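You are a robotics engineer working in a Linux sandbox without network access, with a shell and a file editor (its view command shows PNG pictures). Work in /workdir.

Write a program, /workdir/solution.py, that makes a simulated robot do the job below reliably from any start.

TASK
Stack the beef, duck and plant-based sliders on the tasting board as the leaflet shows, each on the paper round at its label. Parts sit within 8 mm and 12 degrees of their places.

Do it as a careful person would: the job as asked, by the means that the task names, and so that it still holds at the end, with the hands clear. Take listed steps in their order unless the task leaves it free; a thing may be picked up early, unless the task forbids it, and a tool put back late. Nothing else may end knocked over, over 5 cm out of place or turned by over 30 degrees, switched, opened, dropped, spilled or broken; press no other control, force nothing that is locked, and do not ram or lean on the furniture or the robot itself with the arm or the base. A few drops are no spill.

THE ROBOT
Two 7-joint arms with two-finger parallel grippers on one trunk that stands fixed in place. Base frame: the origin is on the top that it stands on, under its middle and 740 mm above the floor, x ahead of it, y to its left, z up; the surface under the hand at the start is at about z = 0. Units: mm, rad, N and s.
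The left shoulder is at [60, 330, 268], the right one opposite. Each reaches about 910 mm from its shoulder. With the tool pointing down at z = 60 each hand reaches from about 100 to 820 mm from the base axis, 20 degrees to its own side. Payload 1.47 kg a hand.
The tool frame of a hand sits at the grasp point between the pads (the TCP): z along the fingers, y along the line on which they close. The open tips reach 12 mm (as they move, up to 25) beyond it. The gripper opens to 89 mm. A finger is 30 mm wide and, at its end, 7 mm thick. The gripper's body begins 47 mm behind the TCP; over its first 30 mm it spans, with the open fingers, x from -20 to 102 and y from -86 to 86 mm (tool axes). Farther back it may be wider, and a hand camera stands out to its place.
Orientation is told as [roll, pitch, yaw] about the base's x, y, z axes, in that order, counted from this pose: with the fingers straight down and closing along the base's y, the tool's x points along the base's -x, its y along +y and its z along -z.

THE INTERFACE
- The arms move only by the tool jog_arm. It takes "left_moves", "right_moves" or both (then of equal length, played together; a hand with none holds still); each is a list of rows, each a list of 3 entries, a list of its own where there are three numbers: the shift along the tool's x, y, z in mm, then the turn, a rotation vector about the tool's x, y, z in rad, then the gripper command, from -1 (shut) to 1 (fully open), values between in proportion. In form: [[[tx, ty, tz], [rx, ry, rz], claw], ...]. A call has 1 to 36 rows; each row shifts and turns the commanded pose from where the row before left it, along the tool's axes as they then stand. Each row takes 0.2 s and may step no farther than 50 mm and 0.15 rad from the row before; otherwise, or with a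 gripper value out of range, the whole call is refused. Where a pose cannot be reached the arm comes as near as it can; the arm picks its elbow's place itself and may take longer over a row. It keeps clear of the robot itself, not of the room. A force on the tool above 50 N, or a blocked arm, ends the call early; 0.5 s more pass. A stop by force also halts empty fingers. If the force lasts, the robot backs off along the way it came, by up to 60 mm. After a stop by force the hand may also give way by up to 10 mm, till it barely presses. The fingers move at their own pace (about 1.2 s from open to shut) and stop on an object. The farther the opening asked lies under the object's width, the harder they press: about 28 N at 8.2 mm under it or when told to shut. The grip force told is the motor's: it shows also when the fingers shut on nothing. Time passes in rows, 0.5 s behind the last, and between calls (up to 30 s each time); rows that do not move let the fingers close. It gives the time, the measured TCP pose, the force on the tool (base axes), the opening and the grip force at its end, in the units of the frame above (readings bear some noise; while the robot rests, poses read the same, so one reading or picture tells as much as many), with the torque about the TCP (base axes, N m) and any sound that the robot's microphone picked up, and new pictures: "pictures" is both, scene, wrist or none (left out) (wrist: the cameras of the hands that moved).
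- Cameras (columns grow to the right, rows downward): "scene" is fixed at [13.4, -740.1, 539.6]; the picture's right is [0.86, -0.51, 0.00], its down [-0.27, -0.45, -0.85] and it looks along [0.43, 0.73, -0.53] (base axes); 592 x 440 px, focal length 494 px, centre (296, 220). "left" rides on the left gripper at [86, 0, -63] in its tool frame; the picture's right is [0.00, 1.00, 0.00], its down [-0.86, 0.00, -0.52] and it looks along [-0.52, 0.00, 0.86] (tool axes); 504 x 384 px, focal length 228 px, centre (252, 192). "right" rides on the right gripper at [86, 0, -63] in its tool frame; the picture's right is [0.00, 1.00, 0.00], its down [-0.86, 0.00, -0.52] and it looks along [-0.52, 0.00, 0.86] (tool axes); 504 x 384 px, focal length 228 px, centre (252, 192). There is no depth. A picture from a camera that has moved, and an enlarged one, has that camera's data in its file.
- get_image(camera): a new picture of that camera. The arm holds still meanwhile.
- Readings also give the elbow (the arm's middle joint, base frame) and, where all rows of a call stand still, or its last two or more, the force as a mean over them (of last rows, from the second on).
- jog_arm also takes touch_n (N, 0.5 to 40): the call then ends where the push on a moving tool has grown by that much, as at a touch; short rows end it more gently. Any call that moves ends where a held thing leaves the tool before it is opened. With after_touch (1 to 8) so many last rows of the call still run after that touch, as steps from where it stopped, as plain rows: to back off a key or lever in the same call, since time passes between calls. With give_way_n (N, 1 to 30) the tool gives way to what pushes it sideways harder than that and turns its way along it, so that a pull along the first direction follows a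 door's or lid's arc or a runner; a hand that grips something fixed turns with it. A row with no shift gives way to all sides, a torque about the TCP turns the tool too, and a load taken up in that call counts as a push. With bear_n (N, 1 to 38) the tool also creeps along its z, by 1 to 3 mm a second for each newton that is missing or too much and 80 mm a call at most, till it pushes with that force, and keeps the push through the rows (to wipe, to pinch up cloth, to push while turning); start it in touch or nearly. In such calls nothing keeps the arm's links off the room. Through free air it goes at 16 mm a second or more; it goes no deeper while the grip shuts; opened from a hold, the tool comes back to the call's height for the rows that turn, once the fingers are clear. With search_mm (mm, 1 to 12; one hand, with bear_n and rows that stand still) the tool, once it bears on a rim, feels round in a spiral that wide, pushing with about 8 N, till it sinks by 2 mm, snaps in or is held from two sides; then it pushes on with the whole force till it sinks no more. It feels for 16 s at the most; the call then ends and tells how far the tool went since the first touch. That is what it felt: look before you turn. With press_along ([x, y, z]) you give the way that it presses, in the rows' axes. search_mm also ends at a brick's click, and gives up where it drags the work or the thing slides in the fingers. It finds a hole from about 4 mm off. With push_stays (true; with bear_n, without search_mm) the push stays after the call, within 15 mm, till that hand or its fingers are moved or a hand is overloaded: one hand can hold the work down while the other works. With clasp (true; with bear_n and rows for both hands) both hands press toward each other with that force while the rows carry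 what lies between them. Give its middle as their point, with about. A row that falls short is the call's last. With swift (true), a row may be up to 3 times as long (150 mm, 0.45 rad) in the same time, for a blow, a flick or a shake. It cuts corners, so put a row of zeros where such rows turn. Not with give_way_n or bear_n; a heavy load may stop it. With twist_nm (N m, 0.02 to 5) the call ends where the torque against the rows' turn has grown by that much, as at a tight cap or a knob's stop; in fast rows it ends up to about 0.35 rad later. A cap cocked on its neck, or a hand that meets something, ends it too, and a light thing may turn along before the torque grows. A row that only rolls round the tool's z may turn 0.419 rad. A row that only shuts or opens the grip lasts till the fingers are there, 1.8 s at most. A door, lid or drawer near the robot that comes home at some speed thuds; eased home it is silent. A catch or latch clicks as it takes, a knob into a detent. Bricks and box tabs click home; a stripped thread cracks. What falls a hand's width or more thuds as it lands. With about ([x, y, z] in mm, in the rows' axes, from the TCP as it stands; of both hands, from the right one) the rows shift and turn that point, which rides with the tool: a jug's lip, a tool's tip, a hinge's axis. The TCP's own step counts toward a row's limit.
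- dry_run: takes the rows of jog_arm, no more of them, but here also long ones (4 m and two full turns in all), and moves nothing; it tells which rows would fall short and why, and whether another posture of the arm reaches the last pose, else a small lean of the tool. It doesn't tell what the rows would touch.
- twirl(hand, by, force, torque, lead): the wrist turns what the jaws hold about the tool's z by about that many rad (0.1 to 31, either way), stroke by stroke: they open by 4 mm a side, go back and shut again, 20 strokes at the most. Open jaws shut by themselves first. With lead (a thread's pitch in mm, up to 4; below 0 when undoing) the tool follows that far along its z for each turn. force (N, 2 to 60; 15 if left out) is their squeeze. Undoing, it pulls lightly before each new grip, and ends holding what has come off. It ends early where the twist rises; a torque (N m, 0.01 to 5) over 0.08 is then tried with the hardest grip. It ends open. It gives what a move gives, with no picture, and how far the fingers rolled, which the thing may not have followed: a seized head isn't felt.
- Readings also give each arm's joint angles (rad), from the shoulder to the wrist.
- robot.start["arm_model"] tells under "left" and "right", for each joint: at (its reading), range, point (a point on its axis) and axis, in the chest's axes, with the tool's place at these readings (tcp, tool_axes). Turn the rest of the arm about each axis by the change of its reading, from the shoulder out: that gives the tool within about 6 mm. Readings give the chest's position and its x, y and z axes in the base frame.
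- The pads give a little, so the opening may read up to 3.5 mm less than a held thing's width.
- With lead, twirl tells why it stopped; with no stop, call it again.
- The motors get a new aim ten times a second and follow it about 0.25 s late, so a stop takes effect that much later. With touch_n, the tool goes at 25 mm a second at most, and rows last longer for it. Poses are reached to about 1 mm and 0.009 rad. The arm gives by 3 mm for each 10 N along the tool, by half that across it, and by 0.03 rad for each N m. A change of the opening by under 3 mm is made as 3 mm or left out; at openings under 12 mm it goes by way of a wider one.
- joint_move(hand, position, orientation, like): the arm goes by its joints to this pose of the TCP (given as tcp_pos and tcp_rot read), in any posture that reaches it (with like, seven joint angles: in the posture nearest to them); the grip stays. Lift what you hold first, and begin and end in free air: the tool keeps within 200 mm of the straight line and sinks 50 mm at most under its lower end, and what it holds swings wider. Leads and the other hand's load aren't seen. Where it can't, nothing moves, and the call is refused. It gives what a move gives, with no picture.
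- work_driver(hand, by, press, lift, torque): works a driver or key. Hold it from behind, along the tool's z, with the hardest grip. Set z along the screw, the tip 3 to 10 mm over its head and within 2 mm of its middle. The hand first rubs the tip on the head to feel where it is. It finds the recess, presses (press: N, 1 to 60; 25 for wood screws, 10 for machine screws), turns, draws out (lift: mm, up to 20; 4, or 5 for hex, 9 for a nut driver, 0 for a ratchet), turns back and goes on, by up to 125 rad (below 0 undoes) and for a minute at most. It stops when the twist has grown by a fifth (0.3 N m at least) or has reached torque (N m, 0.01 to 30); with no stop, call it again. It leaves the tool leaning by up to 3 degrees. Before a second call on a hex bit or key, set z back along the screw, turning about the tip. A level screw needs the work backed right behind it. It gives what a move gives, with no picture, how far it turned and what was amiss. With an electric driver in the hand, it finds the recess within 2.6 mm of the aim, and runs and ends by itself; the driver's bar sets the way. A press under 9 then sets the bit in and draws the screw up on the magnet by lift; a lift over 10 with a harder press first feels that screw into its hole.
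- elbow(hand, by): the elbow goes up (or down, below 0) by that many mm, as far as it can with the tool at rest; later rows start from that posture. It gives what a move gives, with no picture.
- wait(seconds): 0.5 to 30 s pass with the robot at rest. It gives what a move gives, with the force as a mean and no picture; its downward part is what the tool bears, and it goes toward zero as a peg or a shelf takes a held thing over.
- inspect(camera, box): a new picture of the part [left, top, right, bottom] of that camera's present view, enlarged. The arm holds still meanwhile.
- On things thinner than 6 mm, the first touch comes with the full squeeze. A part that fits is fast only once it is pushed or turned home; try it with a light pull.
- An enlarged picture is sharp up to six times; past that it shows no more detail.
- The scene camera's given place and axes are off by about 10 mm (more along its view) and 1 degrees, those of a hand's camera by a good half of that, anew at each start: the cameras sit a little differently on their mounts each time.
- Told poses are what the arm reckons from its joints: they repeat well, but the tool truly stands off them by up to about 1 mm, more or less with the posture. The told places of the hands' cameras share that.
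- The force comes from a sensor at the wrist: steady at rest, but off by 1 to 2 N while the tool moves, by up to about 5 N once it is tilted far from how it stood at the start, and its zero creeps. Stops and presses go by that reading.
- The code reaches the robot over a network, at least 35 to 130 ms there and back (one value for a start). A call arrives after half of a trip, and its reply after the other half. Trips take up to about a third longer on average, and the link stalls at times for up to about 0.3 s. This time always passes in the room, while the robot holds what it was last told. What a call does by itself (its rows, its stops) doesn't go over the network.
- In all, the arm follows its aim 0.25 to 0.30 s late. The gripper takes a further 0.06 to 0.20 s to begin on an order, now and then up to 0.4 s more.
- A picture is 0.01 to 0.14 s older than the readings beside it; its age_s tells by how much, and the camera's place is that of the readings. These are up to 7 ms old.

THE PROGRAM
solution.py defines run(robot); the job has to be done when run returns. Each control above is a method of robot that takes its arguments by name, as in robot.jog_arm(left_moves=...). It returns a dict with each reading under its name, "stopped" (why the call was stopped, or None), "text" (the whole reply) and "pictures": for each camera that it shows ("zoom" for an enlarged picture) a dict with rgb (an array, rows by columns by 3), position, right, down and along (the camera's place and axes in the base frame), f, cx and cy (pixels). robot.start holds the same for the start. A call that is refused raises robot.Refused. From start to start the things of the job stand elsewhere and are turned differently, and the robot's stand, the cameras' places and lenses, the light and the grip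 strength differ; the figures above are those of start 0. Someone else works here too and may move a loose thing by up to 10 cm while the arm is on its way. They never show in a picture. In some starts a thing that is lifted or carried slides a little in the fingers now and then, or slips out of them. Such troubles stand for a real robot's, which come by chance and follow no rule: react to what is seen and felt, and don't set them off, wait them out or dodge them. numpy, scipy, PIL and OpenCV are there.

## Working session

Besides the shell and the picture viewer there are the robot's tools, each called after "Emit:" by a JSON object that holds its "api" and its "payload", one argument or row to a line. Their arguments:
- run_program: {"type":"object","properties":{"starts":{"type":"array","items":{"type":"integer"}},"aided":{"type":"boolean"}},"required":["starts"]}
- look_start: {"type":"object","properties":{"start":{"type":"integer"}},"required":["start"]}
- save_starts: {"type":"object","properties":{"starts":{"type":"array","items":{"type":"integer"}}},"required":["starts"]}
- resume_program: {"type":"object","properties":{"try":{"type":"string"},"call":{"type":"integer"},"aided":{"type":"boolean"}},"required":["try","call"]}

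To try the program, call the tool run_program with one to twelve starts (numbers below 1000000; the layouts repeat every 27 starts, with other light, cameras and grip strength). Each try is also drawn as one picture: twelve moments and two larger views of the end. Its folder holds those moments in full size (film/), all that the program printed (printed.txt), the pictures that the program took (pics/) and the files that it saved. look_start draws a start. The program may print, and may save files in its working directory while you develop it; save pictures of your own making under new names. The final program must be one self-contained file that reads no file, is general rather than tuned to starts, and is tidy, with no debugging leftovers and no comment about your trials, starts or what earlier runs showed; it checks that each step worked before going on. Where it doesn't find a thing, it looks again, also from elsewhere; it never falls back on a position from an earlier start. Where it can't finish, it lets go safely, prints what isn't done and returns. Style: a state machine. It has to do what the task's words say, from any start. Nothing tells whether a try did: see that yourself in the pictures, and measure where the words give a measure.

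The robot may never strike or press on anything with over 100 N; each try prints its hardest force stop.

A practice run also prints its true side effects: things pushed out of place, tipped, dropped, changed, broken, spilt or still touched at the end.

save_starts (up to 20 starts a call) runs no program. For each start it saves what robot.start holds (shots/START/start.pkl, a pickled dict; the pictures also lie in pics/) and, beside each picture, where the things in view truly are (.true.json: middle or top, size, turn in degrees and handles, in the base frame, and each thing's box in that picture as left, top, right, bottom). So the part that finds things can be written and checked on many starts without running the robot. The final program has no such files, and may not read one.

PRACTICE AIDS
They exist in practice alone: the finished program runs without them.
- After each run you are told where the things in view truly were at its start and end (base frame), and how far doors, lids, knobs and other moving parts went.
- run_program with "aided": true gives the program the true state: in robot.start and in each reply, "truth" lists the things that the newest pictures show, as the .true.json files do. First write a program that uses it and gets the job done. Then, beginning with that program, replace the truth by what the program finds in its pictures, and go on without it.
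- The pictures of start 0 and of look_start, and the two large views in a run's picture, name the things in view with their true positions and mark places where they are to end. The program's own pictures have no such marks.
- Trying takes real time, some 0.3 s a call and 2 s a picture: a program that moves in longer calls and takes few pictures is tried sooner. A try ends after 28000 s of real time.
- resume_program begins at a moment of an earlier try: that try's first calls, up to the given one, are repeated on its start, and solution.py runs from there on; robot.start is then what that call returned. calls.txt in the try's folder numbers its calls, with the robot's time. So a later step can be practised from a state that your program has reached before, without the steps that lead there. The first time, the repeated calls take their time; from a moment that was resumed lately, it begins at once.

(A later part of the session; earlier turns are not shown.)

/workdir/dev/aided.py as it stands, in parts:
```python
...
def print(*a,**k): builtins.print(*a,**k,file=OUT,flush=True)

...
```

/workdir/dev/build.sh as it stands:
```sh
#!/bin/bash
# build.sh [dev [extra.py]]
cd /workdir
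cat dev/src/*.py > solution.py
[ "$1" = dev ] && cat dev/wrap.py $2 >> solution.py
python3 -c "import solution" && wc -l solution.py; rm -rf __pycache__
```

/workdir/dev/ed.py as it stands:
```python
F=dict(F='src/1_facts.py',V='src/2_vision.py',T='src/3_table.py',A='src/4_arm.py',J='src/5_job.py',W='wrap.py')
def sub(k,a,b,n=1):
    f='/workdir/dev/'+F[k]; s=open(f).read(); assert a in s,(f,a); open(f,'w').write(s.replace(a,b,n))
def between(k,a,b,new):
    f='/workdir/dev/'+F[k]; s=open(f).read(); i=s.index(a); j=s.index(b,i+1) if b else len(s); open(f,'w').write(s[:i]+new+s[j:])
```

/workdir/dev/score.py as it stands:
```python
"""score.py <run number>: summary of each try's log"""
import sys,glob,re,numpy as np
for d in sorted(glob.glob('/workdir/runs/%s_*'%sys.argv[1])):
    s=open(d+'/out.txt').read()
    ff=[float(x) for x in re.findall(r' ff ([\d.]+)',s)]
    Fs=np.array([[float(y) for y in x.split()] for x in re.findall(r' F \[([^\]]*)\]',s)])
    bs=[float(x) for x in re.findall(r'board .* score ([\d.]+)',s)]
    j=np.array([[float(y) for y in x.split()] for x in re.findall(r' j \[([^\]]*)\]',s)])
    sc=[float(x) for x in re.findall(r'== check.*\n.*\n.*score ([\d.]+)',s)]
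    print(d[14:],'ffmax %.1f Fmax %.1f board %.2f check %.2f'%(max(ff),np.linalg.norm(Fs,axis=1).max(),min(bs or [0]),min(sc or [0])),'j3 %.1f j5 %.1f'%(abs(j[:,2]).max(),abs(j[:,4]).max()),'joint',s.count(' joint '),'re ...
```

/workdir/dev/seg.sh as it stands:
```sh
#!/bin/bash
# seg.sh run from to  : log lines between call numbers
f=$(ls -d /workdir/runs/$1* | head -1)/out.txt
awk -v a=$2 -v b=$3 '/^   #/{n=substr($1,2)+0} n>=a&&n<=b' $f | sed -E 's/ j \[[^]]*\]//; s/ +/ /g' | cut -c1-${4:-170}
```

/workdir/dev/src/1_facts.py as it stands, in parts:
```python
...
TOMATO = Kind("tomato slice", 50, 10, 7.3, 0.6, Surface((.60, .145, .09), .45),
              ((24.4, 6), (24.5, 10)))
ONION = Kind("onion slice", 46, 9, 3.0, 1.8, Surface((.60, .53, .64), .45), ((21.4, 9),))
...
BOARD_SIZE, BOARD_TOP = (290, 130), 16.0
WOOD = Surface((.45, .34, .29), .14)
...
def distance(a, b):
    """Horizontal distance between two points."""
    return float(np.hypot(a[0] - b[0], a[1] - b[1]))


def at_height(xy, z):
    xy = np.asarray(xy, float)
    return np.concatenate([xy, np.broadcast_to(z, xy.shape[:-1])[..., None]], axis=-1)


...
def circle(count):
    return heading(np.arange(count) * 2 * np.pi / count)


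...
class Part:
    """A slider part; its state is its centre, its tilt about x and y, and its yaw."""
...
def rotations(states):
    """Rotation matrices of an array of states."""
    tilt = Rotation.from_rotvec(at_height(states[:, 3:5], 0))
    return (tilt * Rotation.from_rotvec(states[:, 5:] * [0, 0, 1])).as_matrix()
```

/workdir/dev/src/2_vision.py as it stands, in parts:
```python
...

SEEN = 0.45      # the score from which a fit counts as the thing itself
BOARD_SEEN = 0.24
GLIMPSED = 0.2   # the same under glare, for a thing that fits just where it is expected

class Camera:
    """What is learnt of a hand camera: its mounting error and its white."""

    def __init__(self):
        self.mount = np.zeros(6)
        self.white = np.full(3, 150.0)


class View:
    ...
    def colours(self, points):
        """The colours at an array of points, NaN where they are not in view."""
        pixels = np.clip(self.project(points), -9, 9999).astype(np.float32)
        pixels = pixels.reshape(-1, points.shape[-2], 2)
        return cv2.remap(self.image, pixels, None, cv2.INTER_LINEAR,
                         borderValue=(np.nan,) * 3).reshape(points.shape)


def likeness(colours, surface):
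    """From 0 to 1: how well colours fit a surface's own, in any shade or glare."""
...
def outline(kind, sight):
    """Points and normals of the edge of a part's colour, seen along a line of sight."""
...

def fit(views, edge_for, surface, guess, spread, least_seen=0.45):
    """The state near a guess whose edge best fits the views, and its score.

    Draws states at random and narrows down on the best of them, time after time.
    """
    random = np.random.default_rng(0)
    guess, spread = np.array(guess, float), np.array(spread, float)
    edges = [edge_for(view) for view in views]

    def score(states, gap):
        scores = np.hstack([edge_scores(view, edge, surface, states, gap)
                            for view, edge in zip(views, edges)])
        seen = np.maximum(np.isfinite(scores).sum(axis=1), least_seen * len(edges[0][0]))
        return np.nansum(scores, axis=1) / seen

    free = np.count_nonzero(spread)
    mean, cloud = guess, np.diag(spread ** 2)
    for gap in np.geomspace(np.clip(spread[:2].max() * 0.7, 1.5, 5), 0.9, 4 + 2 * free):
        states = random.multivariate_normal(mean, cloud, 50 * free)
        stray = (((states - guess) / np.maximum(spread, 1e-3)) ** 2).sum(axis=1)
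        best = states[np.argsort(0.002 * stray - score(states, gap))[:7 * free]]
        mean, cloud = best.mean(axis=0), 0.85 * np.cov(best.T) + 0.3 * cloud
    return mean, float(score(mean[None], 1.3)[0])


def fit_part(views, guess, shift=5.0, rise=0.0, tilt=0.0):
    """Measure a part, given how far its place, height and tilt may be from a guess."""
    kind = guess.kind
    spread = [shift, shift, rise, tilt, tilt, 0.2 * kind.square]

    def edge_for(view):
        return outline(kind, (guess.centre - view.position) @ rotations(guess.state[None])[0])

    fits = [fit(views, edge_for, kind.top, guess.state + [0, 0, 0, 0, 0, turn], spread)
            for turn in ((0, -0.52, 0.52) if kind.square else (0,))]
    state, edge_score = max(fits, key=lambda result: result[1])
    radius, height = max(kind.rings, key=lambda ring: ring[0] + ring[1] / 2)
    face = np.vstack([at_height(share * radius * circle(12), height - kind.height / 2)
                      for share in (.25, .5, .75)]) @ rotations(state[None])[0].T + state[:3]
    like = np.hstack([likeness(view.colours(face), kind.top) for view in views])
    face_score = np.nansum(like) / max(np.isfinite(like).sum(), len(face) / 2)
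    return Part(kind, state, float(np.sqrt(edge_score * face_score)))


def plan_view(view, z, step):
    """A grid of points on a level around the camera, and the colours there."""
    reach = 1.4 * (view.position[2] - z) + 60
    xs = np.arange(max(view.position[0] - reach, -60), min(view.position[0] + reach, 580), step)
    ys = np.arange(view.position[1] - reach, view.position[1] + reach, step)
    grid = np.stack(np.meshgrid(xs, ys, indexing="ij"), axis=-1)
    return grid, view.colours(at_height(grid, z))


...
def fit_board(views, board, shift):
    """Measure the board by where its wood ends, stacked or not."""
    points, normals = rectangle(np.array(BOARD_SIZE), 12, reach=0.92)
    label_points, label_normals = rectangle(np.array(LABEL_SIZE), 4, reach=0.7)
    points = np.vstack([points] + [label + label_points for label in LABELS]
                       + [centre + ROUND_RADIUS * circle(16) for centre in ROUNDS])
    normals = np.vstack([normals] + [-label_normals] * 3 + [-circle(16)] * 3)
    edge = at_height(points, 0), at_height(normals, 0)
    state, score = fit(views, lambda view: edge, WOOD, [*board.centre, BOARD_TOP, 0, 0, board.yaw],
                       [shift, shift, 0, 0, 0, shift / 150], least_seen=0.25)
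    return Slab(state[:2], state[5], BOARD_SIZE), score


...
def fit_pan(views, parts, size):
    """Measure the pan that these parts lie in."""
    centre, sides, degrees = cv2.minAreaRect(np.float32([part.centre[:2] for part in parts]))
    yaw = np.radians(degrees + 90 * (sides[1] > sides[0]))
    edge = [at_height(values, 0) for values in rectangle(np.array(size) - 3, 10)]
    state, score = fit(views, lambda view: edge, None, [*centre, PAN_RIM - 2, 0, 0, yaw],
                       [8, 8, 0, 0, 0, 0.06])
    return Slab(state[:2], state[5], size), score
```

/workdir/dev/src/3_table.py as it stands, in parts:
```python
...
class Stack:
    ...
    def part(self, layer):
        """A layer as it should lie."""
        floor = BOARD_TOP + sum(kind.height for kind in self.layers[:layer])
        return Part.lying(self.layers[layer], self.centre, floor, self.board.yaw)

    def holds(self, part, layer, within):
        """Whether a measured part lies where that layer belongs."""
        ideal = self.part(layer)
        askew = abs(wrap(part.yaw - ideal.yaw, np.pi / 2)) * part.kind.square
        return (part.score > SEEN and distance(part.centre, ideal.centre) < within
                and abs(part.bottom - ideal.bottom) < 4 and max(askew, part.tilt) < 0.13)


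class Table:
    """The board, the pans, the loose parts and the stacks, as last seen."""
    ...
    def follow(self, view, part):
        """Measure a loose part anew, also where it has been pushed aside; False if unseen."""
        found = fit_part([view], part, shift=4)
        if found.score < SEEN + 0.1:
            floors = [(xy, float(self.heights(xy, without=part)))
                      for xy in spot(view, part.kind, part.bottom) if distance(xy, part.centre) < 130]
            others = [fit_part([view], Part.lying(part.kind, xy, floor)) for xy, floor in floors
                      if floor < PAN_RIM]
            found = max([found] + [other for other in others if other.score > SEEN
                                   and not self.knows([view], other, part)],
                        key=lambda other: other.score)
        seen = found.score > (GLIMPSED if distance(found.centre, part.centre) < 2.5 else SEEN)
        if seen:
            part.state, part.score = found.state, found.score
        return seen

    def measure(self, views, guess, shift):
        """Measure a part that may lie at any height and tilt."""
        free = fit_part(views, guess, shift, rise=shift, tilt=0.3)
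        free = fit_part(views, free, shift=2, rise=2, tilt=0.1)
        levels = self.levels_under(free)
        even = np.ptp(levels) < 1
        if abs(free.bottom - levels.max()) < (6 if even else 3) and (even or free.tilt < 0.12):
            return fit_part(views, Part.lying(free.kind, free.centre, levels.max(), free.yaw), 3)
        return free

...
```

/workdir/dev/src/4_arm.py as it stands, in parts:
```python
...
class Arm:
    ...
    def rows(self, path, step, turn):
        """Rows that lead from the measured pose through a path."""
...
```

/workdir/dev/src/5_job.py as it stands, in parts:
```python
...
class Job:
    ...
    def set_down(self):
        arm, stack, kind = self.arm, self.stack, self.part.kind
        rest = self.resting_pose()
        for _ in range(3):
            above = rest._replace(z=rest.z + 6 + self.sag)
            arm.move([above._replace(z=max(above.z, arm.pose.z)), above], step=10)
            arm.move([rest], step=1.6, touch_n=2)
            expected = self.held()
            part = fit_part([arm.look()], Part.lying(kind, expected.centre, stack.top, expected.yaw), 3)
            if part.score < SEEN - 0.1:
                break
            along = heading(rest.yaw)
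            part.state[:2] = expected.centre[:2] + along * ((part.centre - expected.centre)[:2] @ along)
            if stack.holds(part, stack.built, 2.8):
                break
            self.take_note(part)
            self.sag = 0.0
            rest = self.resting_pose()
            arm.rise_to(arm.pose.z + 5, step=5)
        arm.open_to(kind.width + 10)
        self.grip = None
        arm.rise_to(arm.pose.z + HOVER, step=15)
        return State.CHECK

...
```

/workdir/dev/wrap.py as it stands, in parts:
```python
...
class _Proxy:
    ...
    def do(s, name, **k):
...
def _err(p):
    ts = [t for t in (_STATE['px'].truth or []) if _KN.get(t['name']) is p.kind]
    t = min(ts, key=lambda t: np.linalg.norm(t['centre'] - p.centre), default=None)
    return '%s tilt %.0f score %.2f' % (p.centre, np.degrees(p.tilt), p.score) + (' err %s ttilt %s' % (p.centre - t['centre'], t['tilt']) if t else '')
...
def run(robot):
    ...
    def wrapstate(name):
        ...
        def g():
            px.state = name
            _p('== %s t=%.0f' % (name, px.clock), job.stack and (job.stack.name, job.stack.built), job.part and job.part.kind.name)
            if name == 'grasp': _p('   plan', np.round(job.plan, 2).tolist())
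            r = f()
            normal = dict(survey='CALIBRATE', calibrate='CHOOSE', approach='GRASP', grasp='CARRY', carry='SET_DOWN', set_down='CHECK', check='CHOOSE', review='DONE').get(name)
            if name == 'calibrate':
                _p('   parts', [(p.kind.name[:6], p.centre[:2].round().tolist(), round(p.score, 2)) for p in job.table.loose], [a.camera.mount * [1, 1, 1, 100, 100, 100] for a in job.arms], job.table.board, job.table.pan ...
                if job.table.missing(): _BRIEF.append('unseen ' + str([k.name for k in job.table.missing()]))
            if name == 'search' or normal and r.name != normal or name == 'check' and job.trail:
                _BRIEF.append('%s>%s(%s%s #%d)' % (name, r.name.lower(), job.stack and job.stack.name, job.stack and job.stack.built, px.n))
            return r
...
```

```bash
cd /workdir/dev; python3 - <<'E'
from ed import *
sub('F',"((24.4, 6), (24.5, 10))","((24.4, 1.5), (24.5, 10))")
between('V',"SEEN = 0.45","class Camera",'''# The scores from which a fit counts as the thing itself.
SEEN, SEEN_IN_OUTLINE, BOARD_SEEN = 0.45, 0.58, 0.23


''')
between('V',"def fit_part(","def plan_view",'''def outline_in(view, part):
    return outline(part.kind, (part.centre - view.position) @ rotations(part.state[None])[0])


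def fit_part(views, guess, shift=5.0, rise=0.0, tilt=0.0):
    """Measure a part, given how far its place, height and tilt may be from a guess."""
    kind = guess.kind
    spread = [shift, shift, rise, tilt, tilt, 0.2 * kind.square]
    edges = [outline_in(view, guess) for view in views]
    fits = [fit(views, edges, kind.top, guess.state + [0, 0, 0, 0, 0, turn], spread)
            for turn in ((0, -0.52, 0.52) if kind.square else (0,))]
    state, edge_score = max(fits, key=lambda result: result[1])
    radius, height = max(kind.rings, key=lambda ring: ring[0] + ring[1] / 2)
    face = np.vstack([at_height(share * radius * circle(12), height - kind.height / 2)
                      for share in (.25, .5, .75)]) @ rotations(state[None])[0].T + state[:3]
    like = np.hstack([likeness(view.colours(face), kind.top) for view in views])
    face_score = np.nansum(like) / max(np.isfinite(like).sum(), len(face) / 2)
    return Part(kind, state, float(np.sqrt(edge_score * face_score)))


def outline_shows(view, part):
    """Whether a part's outline is where it is expected, even if glare hides its colour."""
    state, score = fit([view], [outline_in(view, part)], None, part.state, [1.5, 1.5, 0, 0, 0, 0])
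    return score > SEEN_IN_OUTLINE and distance(state, part.centre) < 2.8


''')
sub('V',"def fit(views, edge_for, surface,","def fit(views, edges, surface,")
sub('V',"whose edge best fits the views,","whose edges, one for each view, fit best,")
sub('V',"    edges = [edge_for(view) for view in views]\n","")
sub('V',"""    state, score = fit(views, lambda view: edge, WOOD, [*board.centre, BOARD_TOP, 0, 0, board.yaw],
""","""    state, score = fit(views, [edge] * len(views), WOOD, [*board.centre, BOARD_TOP, 0, 0, board.yaw],
""")
sub('V',"fit(views, lambda view: edge, None,","fit(views, [edge] * len(views), None,")
between('T',"        seen = found.score > (GLIMPSED","    def measure",'''        if found.score < SEEN:
            return outline_shows(view, part)
        part.state, part.score = found.state, found.score
        return True

''')
sub('J',"stack.holds(part, stack.built, 2.8)","stack.holds(part, stack.built, 3)")
E
cat > x_drop.py <<'E'
def inject(px, job):
    rng = np.random.default_rng(int(abs(px.start['left_tcp_pos'][0]) * 10) + SEED); done = set()
    def hook(px, k):
        key = [x for x in k if x.endswith('_moves')][0]; rows = k[key]
        if px.state != 'carry' or len(rows) < 8: return
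        task = (job.stack.name, job.stack.built)
        if task in done: return
        done.add(task)
        if rng.random() > RATE: return
        i = int(rng.integers(0, len(rows) - 2)); wide = 2 * (job.part.kind.width + 6) / 89 - 1
        k = dict(k); k[key] = [[r[0], r[1], wide if i <= n < i + 3 else r[2]] for n, r in enumerate(rows)] + [[[0, 0, 0], [0, 0, 0], rows[0][2]]]
        k[key] = k[key][:36]
        kind = job.part.kind
        rep = px.do('jog_arm', **k)
        _BRIEF.append('\n DROP %s%d %d/%d' % (*task, i, len(rows)))
        return rep
    px.hook = hook
    _meas = Table.measure
    def m(s, views, guess, shift):
        p = _meas(s, views, guess, shift)
        if shift < 7: _BRIEF.append('[' + _err(p) + ']')
        return p
    Table.measure = m
SEED, RATE = 0, 0.45
E
python3 - <<'E'
from ed import *
sub('W',"_BRIEF.append('%s>%s(%s%s #%d)' % (name, r.name.lower(), job.stack and job.stack.name, job.stack and job.stack.built, px.n))","if r.name != 'REVIEW' and (name != 'review' or job.stack): _BRIEF.append('%s(%s%s #%d)' % (name, job.stack.name if job.stack else '', job.stack.built if job.stack else '', px.n))")
E
./build.sh dev dev/x_drop.py
```

```text
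1541 solution.py
```

Emit:
{"api": "run_program", "payload": {
  "starts": [10,11,12,13],
  "aided": true
}}

```text
start 10: the program ran to its end; ended at 1130 s after 810 calls; force stops 0; side effects: slider pickle1 broken; picture: runs/021_start10/film.png
truly, at the start (base frame, mm): tasting board middle [320.0, 18.0, 8.0], turned -91.0 degrees; slider bun heel middle [238.0, 432.0, 12.0], turned -92.0 degrees; cheddar beef patty middle [241.0, -219.0, 10.0], turned -90.0 degrees; cheddar beef patty middle [326.0, -389.0, 10.0], turned -90.0 degrees; pickle slice middle [241.0, -389.0, 9.0], turned -90.0 degrees; sesame slider crown middle [322.0, 428.0, 18.0], turned -92.0 degrees; slider bun heel middle [234.0, 347.0, 12.0], turned -92.0 degrees; white cheese duck patty middle [411.0, -304.0, 11.0], turned -90.0 degrees; tomato slice middle [326.0, -219.0, 9.0], turned -90.0 degrees; red onion slice middle [326.0, -304.0, 9.0], turned -90.0 degrees; sesame slider crown middle [319.0, 344.0, 18.0], turned -92.0 degrees; slider bun heel middle [231.0, 262.0, 12.0], turned -92.0 degrees; tomato slice middle [411.0, -389.0, 9.0], turned -90.0 degrees; plain plant-based patty middle [241.0, -304.0, 11.0], turned -90.0 degrees; pickle slice middle [411.0, -219.0, 9.0], turned -90.0 degrees; sesame slider crown middle [316.0, 259.0, 18.0], turned -92.0 degrees
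truly, at the end (base frame, mm): tasting board middle [320.0, 18.0, 8.0], turned -91.0 degrees; slider bun heel middle [335.0, 113.0, 24.0], turned -151.0 degrees; cheddar beef patty middle [335.0, 111.0, 37.0], turned -92.0 degrees; cheddar beef patty middle [337.0, 112.0, 48.0], turned -91.0 degrees; pickle slice middle [332.0, -77.0, 60.0], turned -60.0 degrees; sesame slider crown middle [335.0, 114.0, 77.0], turned -147.0 degrees; slider bun heel middle [334.0, 19.0, 24.0], turned -115.0 degrees; white cheese duck patty middle [334.0, 17.0, 38.0], turned -90.0 degrees; tomato slice middle [337.0, -73.0, 37.0], turned -116.0 degrees; red onion slice middle [335.0, 17.0, 59.0], turned -74.0 degrees; sesame slider crown middle [334.0, 19.0, 78.0], turned -125.0 degrees; slider bun heel middle [334.0, -73.0, 24.0], turned -99.0 degrees; tomato slice middle [335.0, 17.0, 50.0], turned 170.0 degrees; plain plant-based patty middle [334.0, -76.0, 49.0], turned 39.0 degrees; pickle slice middle [337.0, 111.0, 58.0], turned -94.0 degrees; sesame slider crown middle [333.0, -76.0, 79.0], turned -104.0 degrees
The three sliders are stacked.
t=1130 calls=810 cpu=61 
 DROP duck0 1/28 carry(duck0 #88) [[ 242.  -304.9    8.4] tilt 7 score 0.71 err [ -90.  -228.9  -15.6] ttilt 0] [[237.1 331.9  12. ] tilt 0 score 0.79 err [ 1.1 -0.1  0. ] ttilt 0] search(duck0 #110) 
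 DROP beef0 12/28 carry(beef0 #166) [[257.7 247.2  12. ] tilt 0 score 0.79 err [ 0.7 -0.8  0. ] ttilt 0] search(beef0 #176) 
 DROP beef1 20/29 carry(beef1 #243) [[244.8  82.   15.9] tilt 25 score 0.81 err [ 0.8 -0.  -0.1] ttilt 25] search(beef1 #253) 
 DROP plant1 3/11 carry(plant1 #334) [[ 330.6 -181.3   12.7] tilt 15 score 0.73 err [ 1.6 -0.3 -0.3] ttilt 11] search(plant1 #344) 
 DROP duck2 28/33 carry(duck2 #432) [[412.3  16.4   5. ] tilt 0 score 0.71 err [1.3 0.4 0. ] ttilt 0] search(duck2 #442) 
 DROP plant2 13/18 carry(plant2 #498) [[ 313.5 -153.    27.3] tilt 91 score 0.63 err [ 0.5 -0.  -0.7] ttilt 90] search(plant2 #508) 
 DROP duck3 6/29 carry(duck3 #601) [[ 299.1 -228.3    8.5] tilt 0 score 0.72 err [ 1.1  0.7 -0.5] ttilt 0] search(duck3 #611) 
 DROP duck4 25/29 carry(duck4 #720) [[174.1 100.4  14. ] tilt 0 score 0.74 err [ 1.1 -0.6  0. ] ttilt 0] search(duck4 #730)

start 11: the program ran to its end; ended at 1021 s after 716 calls; force stops 0; side effects: none; picture: runs/021_start11/film.png
truly, at the start (base frame, mm): tasting board middle [265.0, 16.0, 8.0], turned -141.0 degrees; slider bun heel middle [298.0, 444.0, 12.0], turned -115.0 degrees; cheddar beef patty middle [246.0, -221.0, 10.0], turned -97.0 degrees; cheddar beef patty middle [309.0, -401.0, 10.0], turned -97.0 degrees; pickle slice middle [225.0, -390.0, 9.0], turned -97.0 degrees; sesame slider crown middle [375.0, 408.0, 18.0], turned -115.0 degrees; slider bun heel middle [263.0, 366.0, 12.0], turned -115.0 degrees; white cheese duck patty middle [404.0, -327.0, 11.0], turned -97.0 degrees; tomato slice middle [331.0, -232.0, 9.0], turned -97.0 degrees; red onion slice middle [320.0, -316.0, 9.0], turned -97.0 degrees; sesame slider crown middle [340.0, 331.0, 18.0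], turned -115.0 degrees; slider bun heel middle [227.0, 289.0, 12.0], turned -115.0 degrees; tomato slice middle [393.0, -411.0, 9.0], turned -97.0 degrees; plain plant-based patty middle [235.0, -305.0, 11.0], turned -97.0 degrees; pickle slice middle [415.0, -243.0, 9.0], turned -97.0 degrees; sesame slider crown middle [304.0, 254.0, 18.0], turned -115.0 degrees
truly, at the end (base frame, mm): tasting board middle [265.0, 16.0, 8.0], turned -141.0 degrees; slider bun heel middle [273.0, 5.0, 24.0], turned -104.0 degrees; cheddar beef patty middle [348.0, 64.0, 48.0], turned -51.0 degrees; sesame slider crown middle [348.0, 64.0, 77.0], turned -163.0 degrees; slider bun heel middle [348.0, 64.0, 24.0], turned -138.0 degrees; white cheese duck patty middle [275.0, 5.0, 38.0], turned -141.0 degrees; red onion slice middle [275.0, 4.0, 59.0], turned -74.0 degrees; sesame slider crown middle [199.0, -54.0, 79.0], turned -151.0 degrees; slider bun heel middle [199.0, -56.0, 24.0], turned -168.0 degrees; tomato slice middle [273.0, 5.0, 50.0], turned -63.0 degrees; plain plant-based patty middle [200.0, -54.0, 49.0], turned -67.0 degrees; sesame slider crown middle [55.0, 111.0, 14.0], turned 179.0 degrees; shallow bun pan middle [301.0, 349.0, 6.0], turned -115.0 degrees; shallow filling pan middle [320.0, -316.0, 6.0], turned -97.0 degrees
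Not finished: a bun crown was not found.
The duck slider lacks: bun crown.
t=1021 calls=716 cpu=68 grasp(plant0 #49) 
 DROP plant0 16/24 carry(plant0 #71) [[199.3  60.9  18.9] tilt 31 score 0.74 err [ 0.3 -0.1 -0.1] ttilt 31] search(plant0 #81) 
 DROP duck1 3/25 carry(duck1 #217) [[ 390.8 -282.5   10.5] tilt 0 score 0.79 err [-0.2  0.5 -0.5] ttilt 0] search(duck1 #227) 
 DROP plant1 8/16 carry(plant1 #287) [[ 257.3 -136.8    5. ] tilt 0 score 0.72 err [ 0.3 -0.8  0. ] ttilt 0] search(plant1 #297) approach(plant3 #457) 
 DROP plant4 23/26 carry(plant4 #510) [[368.7  81.7  -2. ] tilt 35 score 0.11 err [  28.7 -249.3  -20. ] ttilt 0] search(plant4 #586) 
 DROP beef4 20/24 [[193.2 -67.4  41.9] tilt 16 score 0.48 err [ -5.8 -13.4 -37.1] ttilt 0] search(duck4 #714)

start 12: the program ran to its end; ended at 512 s after 366 calls; force stops 0; side effects: none; picture: runs/021_start12/film.png
truly, at the start (base frame, mm): tasting board middle [310.0, 219.0, 8.0], turned -178.0 degrees; slider bun heel middle [288.0, 613.0, 12.0], turned -98.0 degrees; cheddar beef patty middle [182.0, 42.0, 10.0], turned -100.0 degrees; cheddar beef patty middle [235.0, -140.0, 10.0], turned -100.0 degrees; pickle slice middle [152.0, -125.0, 9.0], turned -100.0 degrees; sesame slider crown middle [373.0, 601.0, 18.0], turned -98.0 degrees; slider bun heel middle [277.0, 529.0, 12.0], turned -98.0 degrees; white cheese duck patty middle [334.0, -72.0, 11.0], turned -100.0 degrees; tomato slice middle [265.0, 27.0, 9.0], turned -100.0 degrees; red onion slice middle [250.0, -56.0, 9.0], turned -100.0 degrees; sesame slider crown middle [361.0, 517.0, 18.0], turned -98.0 degrees; slider bun heel middle [265.0, 445.0, 12.0], turned -98.0 degrees; tomato slice middle [319.0, -155.0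, 9.0], turned -100.0 degrees; plain plant-based patty middle [167.0, -41.0, 11.0], turned -100.0 degrees; pickle slice middle [349.0, 12.0, 9.0], turned -100.0 degrees; sesame slider crown middle [349.0, 433.0, 18.0], turned -98.0 degrees
truly, at the end (base frame, mm): tasting board middle [310.0, 219.0, 8.0], turned -178.0 degrees; slider bun heel middle [217.0, 201.0, 24.0], turned -147.0 degrees; cheddar beef patty middle [405.0, 208.0, 38.0], turned -85.0 degrees; cheddar beef patty middle [235.0, -141.0, 10.0], turned -100.0 degrees; pickle slice middle [151.0, -125.0, 9.0], turned -100.0 degrees; sesame slider crown middle [373.0, 601.0, 18.0], turned -98.0 degrees; slider bun heel middle [312.0, 205.0, 24.0], turned -134.0 degrees; white cheese duck patty middle [310.0, 205.0, 39.0], turned -87.0 degrees; tomato slice middle [254.0, 108.0, 11.0], turned -93.0 degrees; red onion slice middle [250.0, -57.0, 9.0], turned -100.0 degrees; sesame slider crown middle [361.0, 517.0, 18.0], turned -98.0 degrees; slider bun heel middle [406.0, 210.0, 24.0], turned -135.0 degrees; tomato slice middle [319.0, -156.0, 9.0], turned -100.0 degrees; plain plant-based patty middle [167.0, -42.0, 11.0], turned -100.0 degrees; pickle slice middle [349.0, 12.0, 9.0], turned -100.0 degrees; sesame slider crown middle [349.0, 433.0, 18.0], turned -98.0 degrees
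Not finished: the tomato slice could not be put on the plant slider.
The beef slider lacks: cheddar beef patty, pickle slice, bun crown.
The duck slider lacks: tomato slice, onion slice, bun crown.
The plant slider lacks: tomato slice, plant-based patty, pickle slice, bun crown.
t=512 calls=366 cpu=40 
 DROP beef1 5/23 carry(beef1 #140) [[ 238.6 -126.4   15. ] tilt 34 score 0.64 err [ 3.6 13.6  5. ] ttilt 0] [[249.1  68.6  19.5] tilt 0 score 0.80 err [0.1 0.6 1.5] ttilt 4] search(beef1 #157) 
 DROP duck1 12/20 carry(duck1 #212) [[316.3 116.5   6.5] tilt 0 score 0.83 err [ 0.3  0.5 -0.5] ttilt 0] search(duck1 #222) 
 DROP plant1 4/14 carry(plant1 #279) [[246.3 105.6   5. ] tilt 0 score 0.54 err [-1.7 -0.4 -6. ] ttilt 15] search(plant1 #289) approach(plant1 #298) grasp(plant1 #308) approach(plant1 #315) approach(plant1 #323) [[247.3 106.6  11.1] tilt 15 score 0.61 err [-0.7 -0.4  0.1] ttilt 15] search(plant1 #333) grasp(plant1 #365)

start 13: the program ran to its end; ended at 1095 s after 802 calls; force stops 0; side effects: none; picture: runs/021_start13/film.png
truly, at the start (base frame, mm): tasting board middle [293.0, 57.0, 8.0], turned -102.0 degrees; slider bun heel middle [206.0, 481.0, 12.0], turned -77.0 degrees; cheddar beef patty middle [253.0, -172.0, 10.0], turned -90.0 degrees; cheddar beef patty middle [338.0, -342.0, 10.0], turned -90.0 degrees; pickle slice middle [253.0, -342.0, 9.0], turned -90.0 degrees; sesame slider crown middle [289.0, 500.0, 18.0], turned -77.0 degrees; slider bun heel middle [225.0, 398.0, 12.0], turned -77.0 degrees; white cheese duck patty middle [423.0, -257.0, 11.0], turned -90.0 degrees; tomato slice middle [338.0, -172.0, 9.0], turned -90.0 degrees; red onion slice middle [338.0, -257.0, 9.0], turned -90.0 degrees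; sesame slider crown middle [308.0, 417.0, 18.0], turned -77.0 degrees; slider bun heel middle [245.0, 315.0, 12.0], turned -77.0 degrees; tomato slice middle [423.0, -342.0, 9.0], turned -90.0 degrees; plain plant-based patty middle [253.0, -257.0, 11.0], turned -90.0 degrees; pickle slice middle [423.0, -172.0, 9.0], turned -90.0 degrees; sesame slider crown middle [327.0, 334.0, 18.0], turned -77.0 degrees
truly, at the end (base frame, mm): tasting board middle [293.0, 57.0, 8.0], turned -102.0 degrees; slider bun heel middle [327.0, 147.0, 24.0], turned -138.0 degrees; cheddar beef patty middle [326.0, 148.0, 37.0], turned -12.0 degrees; cheddar beef patty middle [325.0, 146.0, 48.0], turned -101.0 degrees; pickle slice middle [286.0, -39.0, 60.0], turned -54.0 degrees; sesame slider crown middle [327.0, 146.0, 77.0], turned -168.0 degrees; slider bun heel middle [308.0, 54.0, 24.0], turned -112.0 degrees; white cheese duck patty middle [306.0, 54.0, 38.0], turned -102.0 degrees; tomato slice middle [286.0, -38.0, 37.0], turned -109.0 degrees; red onion slice middle [307.0, 54.0, 59.0], turned -31.0 degrees; sesame slider crown middle [306.0, 53.0, 78.0], turned -106.0 degrees; slider bun heel middle [286.0, -38.0, 24.0], turned -98.0 degrees; tomato slice middle [306.0, 54.0, 50.0], turned -114.0 degrees; plain plant-based patty middle [285.0, -38.0, 49.0], turned -102.0 degrees; pickle slice middle [325.0, 146.0, 58.0], turned 6.0 degrees; sesame slider crown middle [286.0, -40.0, 79.0], turned -94.0 degrees
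The three sliders are stacked.
t=1095 calls=802 cpu=65 
 DROP plant0 10/25 carry(plant0 #64) [[258.  165.5  24. ] tilt 0 score 0.81 err [ 0.  -0.5  0. ] ttilt 0] search(plant0 #74) 
 DROP beef1 8/30 carry(beef1 #177) [[215.6 -60.7  21.5] tilt 0 score 0.83 err [-0.4 -0.7 -0.5] ttilt 0] search(beef1 #187) 
 DROP duck1 18/26 carry(duck1 #245) [[394.6  15.3   6.5] tilt 0 score 0.87 err [-0.4 -0.7 -0.5] ttilt 0] search(duck1 #255) 
 DROP plant1 4/11 carry(plant1 #312) [[ 320.4 -126.6   13.3] tilt 16 score 0.73 err [-0.6 -0.6 -1.7] ttilt 14] search(plant1 #322) 
 DROP plant2 7/16 carry(plant2 #432) [[ 264.  -151.6   11. ] tilt 0 score 0.79 err [0.  0.4 0. ] ttilt 0] search(plant2 #442) 
 DROP beef3 21/27 carry(beef3 #498) [[424.8 173.    4.5] tilt 0 score 0.63 err [ 0.8 -1.  -0.5] ttilt 180] search(beef3 #508) 
 DROP duck3 19/26 carry(duck3 #564) [[384.1  43.9   4.5] tilt 0 score 0.81 err [ 0.1 -0.1 -0.5] ttilt 0] search(duck3 #574) grasp(plant3 #641) [[ 254.9 -340.7    8.5] tilt 0 score 0.69 err [-0.1  0.3 -0.5] ttilt 0] search(plant3 #651) 
 DROP beef4 24/32 carry(beef4 #752) [[409.6 126.8  14. ] tilt 0 score 0.76 err [-0.4 -0.2  0. ] ttilt 0] search(beef4 #762)
```

```bash
cd /workdir; python3 dev/score.py 021; f=runs/021_start10/out.txt; grep -E "== grasp|GRIP grasp| ff ([7-9]|[1-9][0-9])\." $f | sed -E 's/ j \[[^]]*\]//; s/rot \[[^]]*\]//; s/ +/ /g' | cut -c1-110 | tail -24; dev/seg.sh 021_start10 508 540 | grep -v -e wait -e look | cut -c1-140
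```

```text
021_start10 ffmax 17.6 Fmax 11.9 board 0.24 check 0.69 j3 2.1 j5 1.2 joint 8 refused 0 dry 0 short 0 sound 0
021_start11 ffmax 12.4 Fmax 5.4 board 0.32 check 0.69 j3 1.3 j5 1.2 joint 9 refused 0 dry 0 short 3 sound 0
021_start12 ffmax 4.3 Fmax 3.3 board 0.44 check 0.82 j3 1.1 j5 0.9 joint 3 refused 0 dry 0 short 0 sound 0
021_start13 ffmax 4.9 Fmax 5.6 board 0.30 check 0.71 j3 1.9 j5 1.2 joint 6 refused 0 dry 0 short 0 sound 0
 GRIP grasp plant-based_patty 3.8 52.0 2.5
== grasp t=729 ('plant', 2) plant-based patty
 GRIP grasp plant-based_patty 3.8 52.0 2.0
== grasp t=779 ('beef', 3) pickle slice
 #559 wait r [ 413.3 -218.9 31.3] w 30.5 ff 17.6 F [-2.3 -0.4 5.2] 
 GRIP grasp pickle_slice 6.8 33.5 1.3
 #565 wait r [ 413.4 -218.9 30.8] w 32.0 ff 7.4 F [-0.8 0. 0.6] 
 #566 wait r [ 413.3 -218.9 30.8] w 34.8 ff 8.7 F [-0.7 -0.1 -0.1] 
 GRIP grasp pickle_slice 8.8 32.0 2.2
== grasp t=816 ('duck', 3) onion slice
 GRIP grasp onion_slice 3.0 44.5 2.5
== grasp t=861 ('duck', 3) onion slice
 GRIP grasp onion_slice 3.0 44.0 2.6
== grasp t=908 ('plant', 3) pickle slice
 GRIP grasp pickle_slice 6.8 34.0 2.5
== grasp t=945 ('plant', 4) bun crown
 GRIP grasp bun_crown 3.6 54.5 4.7
== grasp t=980 ('duck', 4) bun crown
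 GRIP grasp bun_crown 3.6 53.5 3.7
== grasp t=1033 ('duck', 4) bun crown
 GRIP grasp bun_crown 3.6 53.2 1.5
 GRIP grasp bun_crown 5.0 52.5 3.5
== grasp t=1084 ('beef', 4) bun crown
 GRIP grasp bun_crown 3.6 54.0 3.4
 measured [ 313.5 -153. 27.3] tilt 91 score 0.63 err [ 0.5 -0. -0.7] ttilt 90
== choose t=721 ('plant', 2) plant-based patty
== approach t=721 ('plant', 2) plant-based patty
 #511 jog_a r21 [ 313.6 -153.7 91.4] rot [-0.0, 0.0, -1.68] w 66.8 ff 0.0 F [-0.5 0. 0. ] 
 fit plant-based patty [ 313.9 -152.8 27.3] tilt 91 yaw 0 score 0.68 moved [ 0.5 0.2 -0. ] err [ 0.9 0.2 -0.7] ttilt 90
 #513 jog_a r2 [ 314.3 -152.9 86.6] rot [0.01, -0.0, -1.68] w 66.8 ff 0.0 F [-0.3 0. -0.1] 
 fit plant-based patty [ 314. -152.8 27.3] tilt 91 yaw 0 score 0.67 moved [0. 0. 0.] err [ 1. 0.2 -0.7] ttilt 90
== grasp t=729 ('plant', 2) plant-based patty
 plan [67.0, 4.61, 0.0, 4.08, -0.49]
 #515 jog_a r22 [ 314. -152.5 40.9] rot [-0.0, 0.0, -1.67] w 66.8 ff 0.0 F [-0.6 0.1 0. ] 
 #516 jog_a r2 [ 313.8 -152.6 45.9] rot [0.0, 0.01, -1.68] w 66.8 ff 0.1 F [-0.4 -0.2 -0.2] 
 #517 jog_a r1 [ 313.7 -152.6 46. ] rot [0.0, 0.01, -1.68] w 51.5 ff 2.2 F [-0.7 -0.1 0.1] 
 GRIP grasp plant-based_patty 3.8 52.0 2.0
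 #521 jog_a r3 [ 314.1 -152.8 66.5] rot [-0.0, 0.0, -1.68] w 51.5 ff 2.1 F [-0.6 0.1 -0.7] 
 fit plant-based patty [ 314.2 -156.4 45. ] tilt 57 yaw 0 score 0.58 moved [-0.1 -3.3 -2.8] err [ 0.2 -2.4 -2. ] ttilt 90
== carry t=740 ('plant', 2) plant-based patty
 #523 jog_a r8 [328.2 -84.4 81.9] rot [0.0, 0.49, -2.2] w 52.0 ff 1.9 F [-0.2 -0.5 0.4] stopped in row 8 (right hand): the held thing left t
 fit plant-based patty [333.7 -78.1 65.8] tilt 51 yaw -30 score 0.71 moved [ 0.2 -0.5 0.5] err [ 1.7 0.9 -0.2] ttilt 123
 #525 jog_a r3 [328.5 -83.6 80.5] rot [0.0, 0.49, -2.19] w 51.5 ff 2.6 F [-0.6 0.1 0.5] 
 fit plant-based patty [334.7 -77.2 68.8] tilt 51 yaw -30 score 0.74 moved [ 1.1 -0.4 4.9] err [2.7 0.8 2.8] ttilt 129
 board [-0.3 1.1] yaw 0.3 score 0.47
== set_down t=744 ('plant', 2) plant-based patty
 #527 jog_a r2 [327.2 -84.1 70.8] rot [-0.0, 0.48, -2.2] w 51.5 ff 2.3 F [-0.6 -0.5 0. ] 
 #528 jog_a r4 [328.6 -83.5 66. ] rot [0.0, 0.49, -2.2] w 51.5 ff 2.6 F [-0.4 -0.2 -0.3] 
 fit plant-based patty [330. -85.6 49. ] tilt 0 yaw -30 score 0.69 moved [-3.8 -8.8 0. ] err [ 1. -2.6 -1. ] ttilt 178
 #530 jog_a r2 [328.5 -83.2 70.8] rot [0.0, 0.49, -2.2] w 51.5 ff 2.3 F [-0.6 -0.1 -0.8] 
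 #531 jog_a r2 [333.7 -76.2 72.3] rot [0.0, 0.49, -2.19] w 51.5 ff 2.0 F [-0.6 -0.2 -0.9] 
 #532 jog_a r4 [334. -76.4 66.1] rot [0.0, 0.49, -2.19] w 51.5 ff 1.7 F [-0.4 0. -0.8] 
 fit plant-based patty [334. -77.5 49. ] tilt 0 yaw -30 score 0.68 moved [ 0.3 -0.3 0. ] err [-0. -1.5 -1. ] ttilt 178
 #534 jog_a r1 [333.8 -76.6 65.9] rot [-0.0, 0.49, -2.2] w 64.8 ff 0.1 F [-0.5 0. -0.4] 
 #535 jog_a r4 [333.6 -76.4 115.2] rot [-0.0, 0.49, -2.2] w 64.5 ff 0.0 F [-0.8 0.2 -0.9] 
== check t=753 ('plant', 2) plant-based patty
 fit plant-based patty [333.9 -76.7 49. ] tilt 0 yaw -1 score 0.69 moved [0.7 0.3 0. ] err [-0.1 -0.7 0. ] ttilt 180
== review t=753 None None
 #537 jog_a r9 [334. -76.5 132.1] rot [0.0, -0.0, -1.6] w 64.8 ff 0.0 F [-0.4 0.2 -0.3] 
 #539 jog_a r16 [332.6 -77.2 130.6] rot [0.0, 0.0, 3.09] w 64.8 ff 0.1 F [-0.6 -0.1 -0.3] 
 board [0.8 0.4] yaw -0.1 score 0.42
 fit plant-based patty [335.8 -75.8 50.4] tilt 3 yaw -1 score 0.69 moved [2.5 1.2 1.4] err [1.8 0.2 1.4] ttilt 180
```

```bash
cd /workdir; grep -A6 "== grasp.*pickle" runs/020_start2/out.txt | grep -E "plan|#" | sed -E 's/ +/ /g' | cut -c1-90 | head -12
cat > solution.py <<'E'
import numpy as np
def run(robot):
    Z=[0,0,0]
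    def row(w,t=Z): return [t,Z,2*w/89-1]
    out=open('out.txt','w')
    r=robot.dry_run(right_moves=[row(52)]); print(list(r.keys()))
    fast='right_grip_width' in r
    for i in range(10):
        robot.jog_arm(right_moves=[row(80,[0,0,0])])
        r=robot.jog_arm(right_moves=[row(34,[0,0.3*(-1)**i,0])]); t0=r['clock']; log=[r]
        for _ in range(16): log.append(robot.dry_run(right_moves=[row(34)]) if fast else robot.get_image(camera='right'))
        log.append(robot.wait(seconds=1))
        print(' '.join('%.1f:%.1f/%.0f'%(x['clock']-t0,x['right_grip_width'],x['right_finger_force']) for x in log),file=out)
    robot.jog_arm(right_moves=[row(52)])
E
```

```text
== grasp t=356 ('plant', 3) pickle slice
 plan [52.0, 4.19, 0.0, 4.08, 0.0]
 #272 jog_a r9 [ 402.7 -222.4 26.1] rot [0.0, -0.0, -2.09] w 52.5 ff 0.2 F [ 0.1 -0.7 0.1]
 #273 jog_a r1 [ 400.7 -221.9 30.3] rot [-0.0, 0.0, -2.09] w 52.5 ff 0.1 F [-0.3 -0.7 -0.6
 #274 jog_a r1 [ 400.9 -221.8 30.7] rot [-0.0, 0.0, -2.1] w 34.8 ff 4.0 F [ 0. -0.6 0.7] j
 #275 wait r [ 400.9 -221.8 30.7] rot [-0.0, 0.0, -2.1] w 34.8 ff 2.6 F [ 0.2 -0.5 0.7] j 
 #276 wait r [ 400.9 -221.8 30.7] rot [-0.0, 0.0, -2.1] w 34.8 ff 2.8 F [ 0.2 -0.5 0.7] j 
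 plan [52.0, 2.51, 0.14, 3.77, 0.14]
 #321 jog_a r9 [ 228.9 -388.3 27.9] rot [0.0, -0.14, 2.51] w 52.2 ff 0.0 F [-0.1 -1. -0.2]
 #322 jog_a r1 [ 226.9 -388. 32.3] rot [0.0, -0.14, 2.52] w 52.2 ff 0.0 F [ 0.2 -0.7 -1. ]
 #323 jog_a r1 [ 226.9 -388.1 32.5] rot [0.0, -0.14, 2.52] w 34.8 ff 3.1 F [-0.3 -0.7 0.2]
 #324 wait r [ 226.9 -388.1 32.5] rot [0.0, -0.14, 2.52] w 34.4 ff 2.8 F [-0.1 -0.7 -0.1] 
```

Emit:
{"api": "resume_program", "payload": {
  "try": "020_start2",
  "call": 273
}}

```text
start 2: the program crashed; ended at 364 s after 20 calls; force stops 0; side effects: slider pickle1 is still touched; picture: runs/022_start2/film.png
truly, at the start (base frame, mm): tasting board middle [243.0, -64.0, 8.0], turned 6.0 degrees; slider bun heel middle [301.0, 341.0, 12.0], turned -98.0 degrees; cheddar beef patty middle [232.0, -220.0, 10.0], turned -91.0 degrees; cheddar beef patty middle [315.0, -391.0, 10.0], turned -91.0 degrees; pickle slice middle [230.0, -390.0, 9.0], turned -91.0 degrees; sesame slider crown middle [385.0, 329.0, 18.0], turned -98.0 degrees; slider bun heel middle [288.0, 257.0, 12.0], turned -98.0 degrees; white cheese duck patty middle [401.0, -308.0, 11.0], turned -91.0 degrees; tomato slice middle [317.0, -221.0, 9.0], turned -91.0 degrees; red onion slice middle [316.0, -306.0, 9.0], turned -91.0 degrees; sesame slider crown middle [372.0, 245.0, 18.0], turned -98.0 degrees; slider bun heel middle [276.0, 173.0, 12.0], turned -98.0 degrees; tomato slice middle [400.0, -393.0, 9.0], turned -91.0 degrees; plain plant-based patty middle [231.0, -305.0, 11.0], turned -91.0 degrees; pickle slice middle [402.0, -223.0, 9.0], turned -91.0 degrees; sesame slider crown middle [360.0, 161.0, 18.0], turned -98.0 degrees
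truly, at the end (base frame, mm): tasting board middle [243.0, -64.0, 8.0], turned 6.0 degrees; slider bun heel middle [145.0, -60.0, 24.0], turned -115.0 degrees; cheddar beef patty middle [147.0, -61.0, 37.0], turned -84.0 degrees; sesame slider crown middle [385.0, 329.0, 18.0], turned -98.0 degrees; slider bun heel middle [240.0, -49.0, 24.0], turned -122.0 degrees; white cheese duck patty middle [241.0, -50.0, 38.0], turned -83.0 degrees; tomato slice middle [335.0, -41.0, 37.0], turned -78.0 degrees; red onion slice middle [316.0, -306.0, 9.0], turned -91.0 degrees; sesame slider crown middle [373.0, 245.0, 18.0], turned -98.0 degrees; slider bun heel middle [334.0, -40.0, 24.0], turned -159.0 degrees; tomato slice middle [241.0, -52.0, 50.0], turned -109.0 degrees; pickle slice middle [403.0, -223.0, 9.0], turned -91.0 degrees; sesame slider crown middle [360.0, 161.0, 18.0], turned -98.0 degrees; shallow filling pan middle [316.0, -306.0, 6.0], turned -91.0 degrees; leaflet middle [606.0, -21.0, 133.0], turned -85.0 degrees
['stopped', 'text', 'every row is in reach', 'pictures']
Traceback (most recent call last):
  File "solution.py", line 13, in run
    print(' '.join('%.1f:%.1f/%.0f'%(x['clock']-t0,x['right_grip_width'],x['right_finger_force']) for x in log),file=out)
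          ~~~~~~~~^^^^^^^^^^^^^^^^^^^^^^^^^^^^^^^^^^^^^^^^^^^^^^^^^^^^^^^^^^^^^^^^^^^^^^^^^^^^^^^^^^^^^^^^^^^^^
  File "solution.py", line 13, in <genexpr>
    print(' '.join('%.1f:%.1f/%.0f'%(x['clock']-t0,x['right_grip_width'],x['right_finger_force']) for x in log),file=out)
                                     ~^^^^^^^^^
KeyError: 'clock'
```

```bash
cd /workdir; cat runs/022_start2/out.txt
```

```text
(no output)
```

```bash
cd /workdir; cat > solution.py <<'E'
import numpy as np
def run(robot):
    Z=[0,0,0]
    def row(w,t=Z): return [t,Z,2*w/89-1]
    def rd(r): return (r['right_grip_width'],r['right_finger_force'])
    out=open('out.txt','w')
    M={'36.5':[[row(36.5)]],'35':[[row(35)]],'33.2':[[row(33.2)]],'41>35':[[row(41)],[row(35)]],'38>35':[[row(41)],[row(38)],[row(34.9)]],'35hold':[[row(35)]*6]}
    S={k:[] for k in M}
    for i in range(30):
        for name,calls in M.items():
            robot.jog_arm(right_moves=[row(50)]); log=[]
            for c in calls: log.append(rd(robot.jog_arm(right_moves=c)))
            for _ in range(2): log.append(rd(robot.wait(seconds=0.5)))
            t=np.array(log[-3:]); odd=np.ptp(t[:,0])>1.0 or t[:,1].max()>5.5
            if odd:
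                for _ in range(2): log.append(rd(robot.wait(seconds=0.5)))
            S[name].append((odd,np.array(log)[:,1].max(),log[-1][1]))
            print(name,'ODD' if odd else '',log,file=out)
    for k,v in S.items(): v=np.array(v); print(k,int(v[:,0].sum()),np.sort(v[:,1])[-4:],np.median(v[:,2]))
    robot.jog_arm(right_moves=[row(52)])
E
```

```text
(no output)
```

Emit:
{"api": "resume_program", "payload": {
  "try": "020_start2",
  "call": 273
}}

```text
start 2: the program ran to its end; ended at 1360 s after 851 calls; force stops 0; side effects: slider pickle1 broken; picture: runs/023_start2/film.png
truly, at the start (base frame, mm): tasting board middle [243.0, -64.0, 8.0], turned 6.0 degrees; slider bun heel middle [301.0, 341.0, 12.0], turned -98.0 degrees; cheddar beef patty middle [232.0, -220.0, 10.0], turned -91.0 degrees; cheddar beef patty middle [315.0, -391.0, 10.0], turned -91.0 degrees; pickle slice middle [230.0, -390.0, 9.0], turned -91.0 degrees; sesame slider crown middle [385.0, 329.0, 18.0], turned -98.0 degrees; slider bun heel middle [288.0, 257.0, 12.0], turned -98.0 degrees; white cheese duck patty middle [401.0, -308.0, 11.0], turned -91.0 degrees; tomato slice middle [317.0, -221.0, 9.0], turned -91.0 degrees; red onion slice middle [316.0, -306.0, 9.0], turned -91.0 degrees; sesame slider crown middle [372.0, 245.0, 18.0], turned -98.0 degrees; slider bun heel middle [276.0, 173.0, 12.0], turned -98.0 degrees; tomato slice middle [400.0, -393.0, 9.0], turned -91.0 degrees; plain plant-based patty middle [231.0, -305.0, 11.0], turned -91.0 degrees; pickle slice middle [402.0, -223.0, 9.0], turned -91.0 degrees; sesame slider crown middle [360.0, 161.0, 18.0], turned -98.0 degrees
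truly, at the end (base frame, mm): tasting board middle [243.0, -64.0, 8.0], turned 6.0 degrees; red onion slice middle [316.0, -306.0, 9.0], turned -91.0 degrees; pickle slice middle [409.0, -218.0, 9.0], turned -93.0 degrees; shallow filling pan middle [316.0, -306.0, 6.0], turned -91.0 degrees; leaflet middle [606.0, -21.0, 133.0], turned -85.0 degrees
36.5 0 [0.2 0.7 0.8 1.5] 0.05
35 4 [ 2.   2.1 14.6 16.4] 1.0
33.2 3 [ 2.3  2.4 12.9 17. ] 1.5
41>35 0 [1.6 1.6 1.7 3. ] 0.8500000000000001
38>35 12 [ 1.7  4.3 12.2 17.4] 1.2
35hold 1 [1.6 1.7 1.7 1.7] 0.9
```

```bash
cd /workdir; grep ODD runs/023_start2/out.txt | sort | sed 's/[(),]//g' | head -40
```

```text
33.2 ODD [34.0 1.3 32.6 12.9 33.7 1.9 33.7 1.3 33.7 1.6]
33.2 ODD [34.0 1.4 42.2 1.1 34.0 1.5 34.0 1.5 34.0 1.5]
33.2 ODD [34.8 3.0 32.6 17.0 34.4 2.7 34.0 1.8 34.0 1.9]
35 ODD [32.6 16.4 35.1 1.1 35.1 0.5 35.1 0.9 35.1 0.8]
35 ODD [32.9 14.6 35.5 1.1 35.5 0.9 35.5 0.6 35.5 1.5]
35 ODD [37.7 0.1 35.1 1.7 35.1 0.9 35.1 0.8 35.1 1.2]
35 ODD [43.3 0.6 35.5 1.0 35.9 0.9 35.9 1.3 35.9 1.3]
35hold ODD [37.7 0.8 35.1 1.2 35.1 1.4 35.1 1.2 35.1 0.6]
38>35 ODD [40.7 0.0 38.1 0.1 34.4 0.8 35.1 0.1 35.5 1.0 35.5 0.7 35.5 1.5]
38>35 ODD [40.7 0.1 38.1 0.1 38.1 0.2 35.5 1.0 35.5 0.7 35.5 1.0 35.5 0.6]
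38>35 ODD [41.1 0.0 38.1 0.0 38.5 0.1 35.1 0.6 35.1 1.0 35.1 1.5 35.1 1.1]
38>35 ODD [41.1 0.0 38.1 0.1 40.3 1.5 35.1 0.8 35.1 0.9 35.1 1.2 35.1 1.3]
38>35 ODD [41.1 0.0 38.1 0.2 31.8 17.4 35.1 0.6 35.1 1.4 35.1 1.2 35.1 1.5]
38>35 ODD [41.1 0.1 38.1 0.0 38.9 0.4 35.1 0.9 35.1 1.2 35.1 1.0 35.1 0.7]
38>35 ODD [41.1 0.1 38.1 0.1 32.6 0.1 35.5 1.2 35.5 0.9 35.5 1.0 35.5 1.2]
38>35 ODD [41.1 0.1 38.1 0.1 33.3 12.2 35.1 1.1 35.1 0.5 35.1 1.3 35.1 1.1]
38>35 ODD [41.1 0.1 38.5 0.0 37.7 0.1 35.1 1.0 35.1 0.7 35.1 0.6 35.1 1.3]
38>35 ODD [41.1 0.2 38.1 0.0 31.1 0.0 35.1 0.8 35.1 1.5 35.1 1.0 35.1 0.4]
38>35 ODD [41.1 0.2 38.1 0.0 37.4 0.0 35.1 0.8 35.1 1.1 35.1 0.7 35.1 1.4]
38>35 ODD [41.1 0.2 38.1 0.1 37.7 0.5 35.1 1.1 35.1 1.0 35.1 0.9 35.1 1.2]
```

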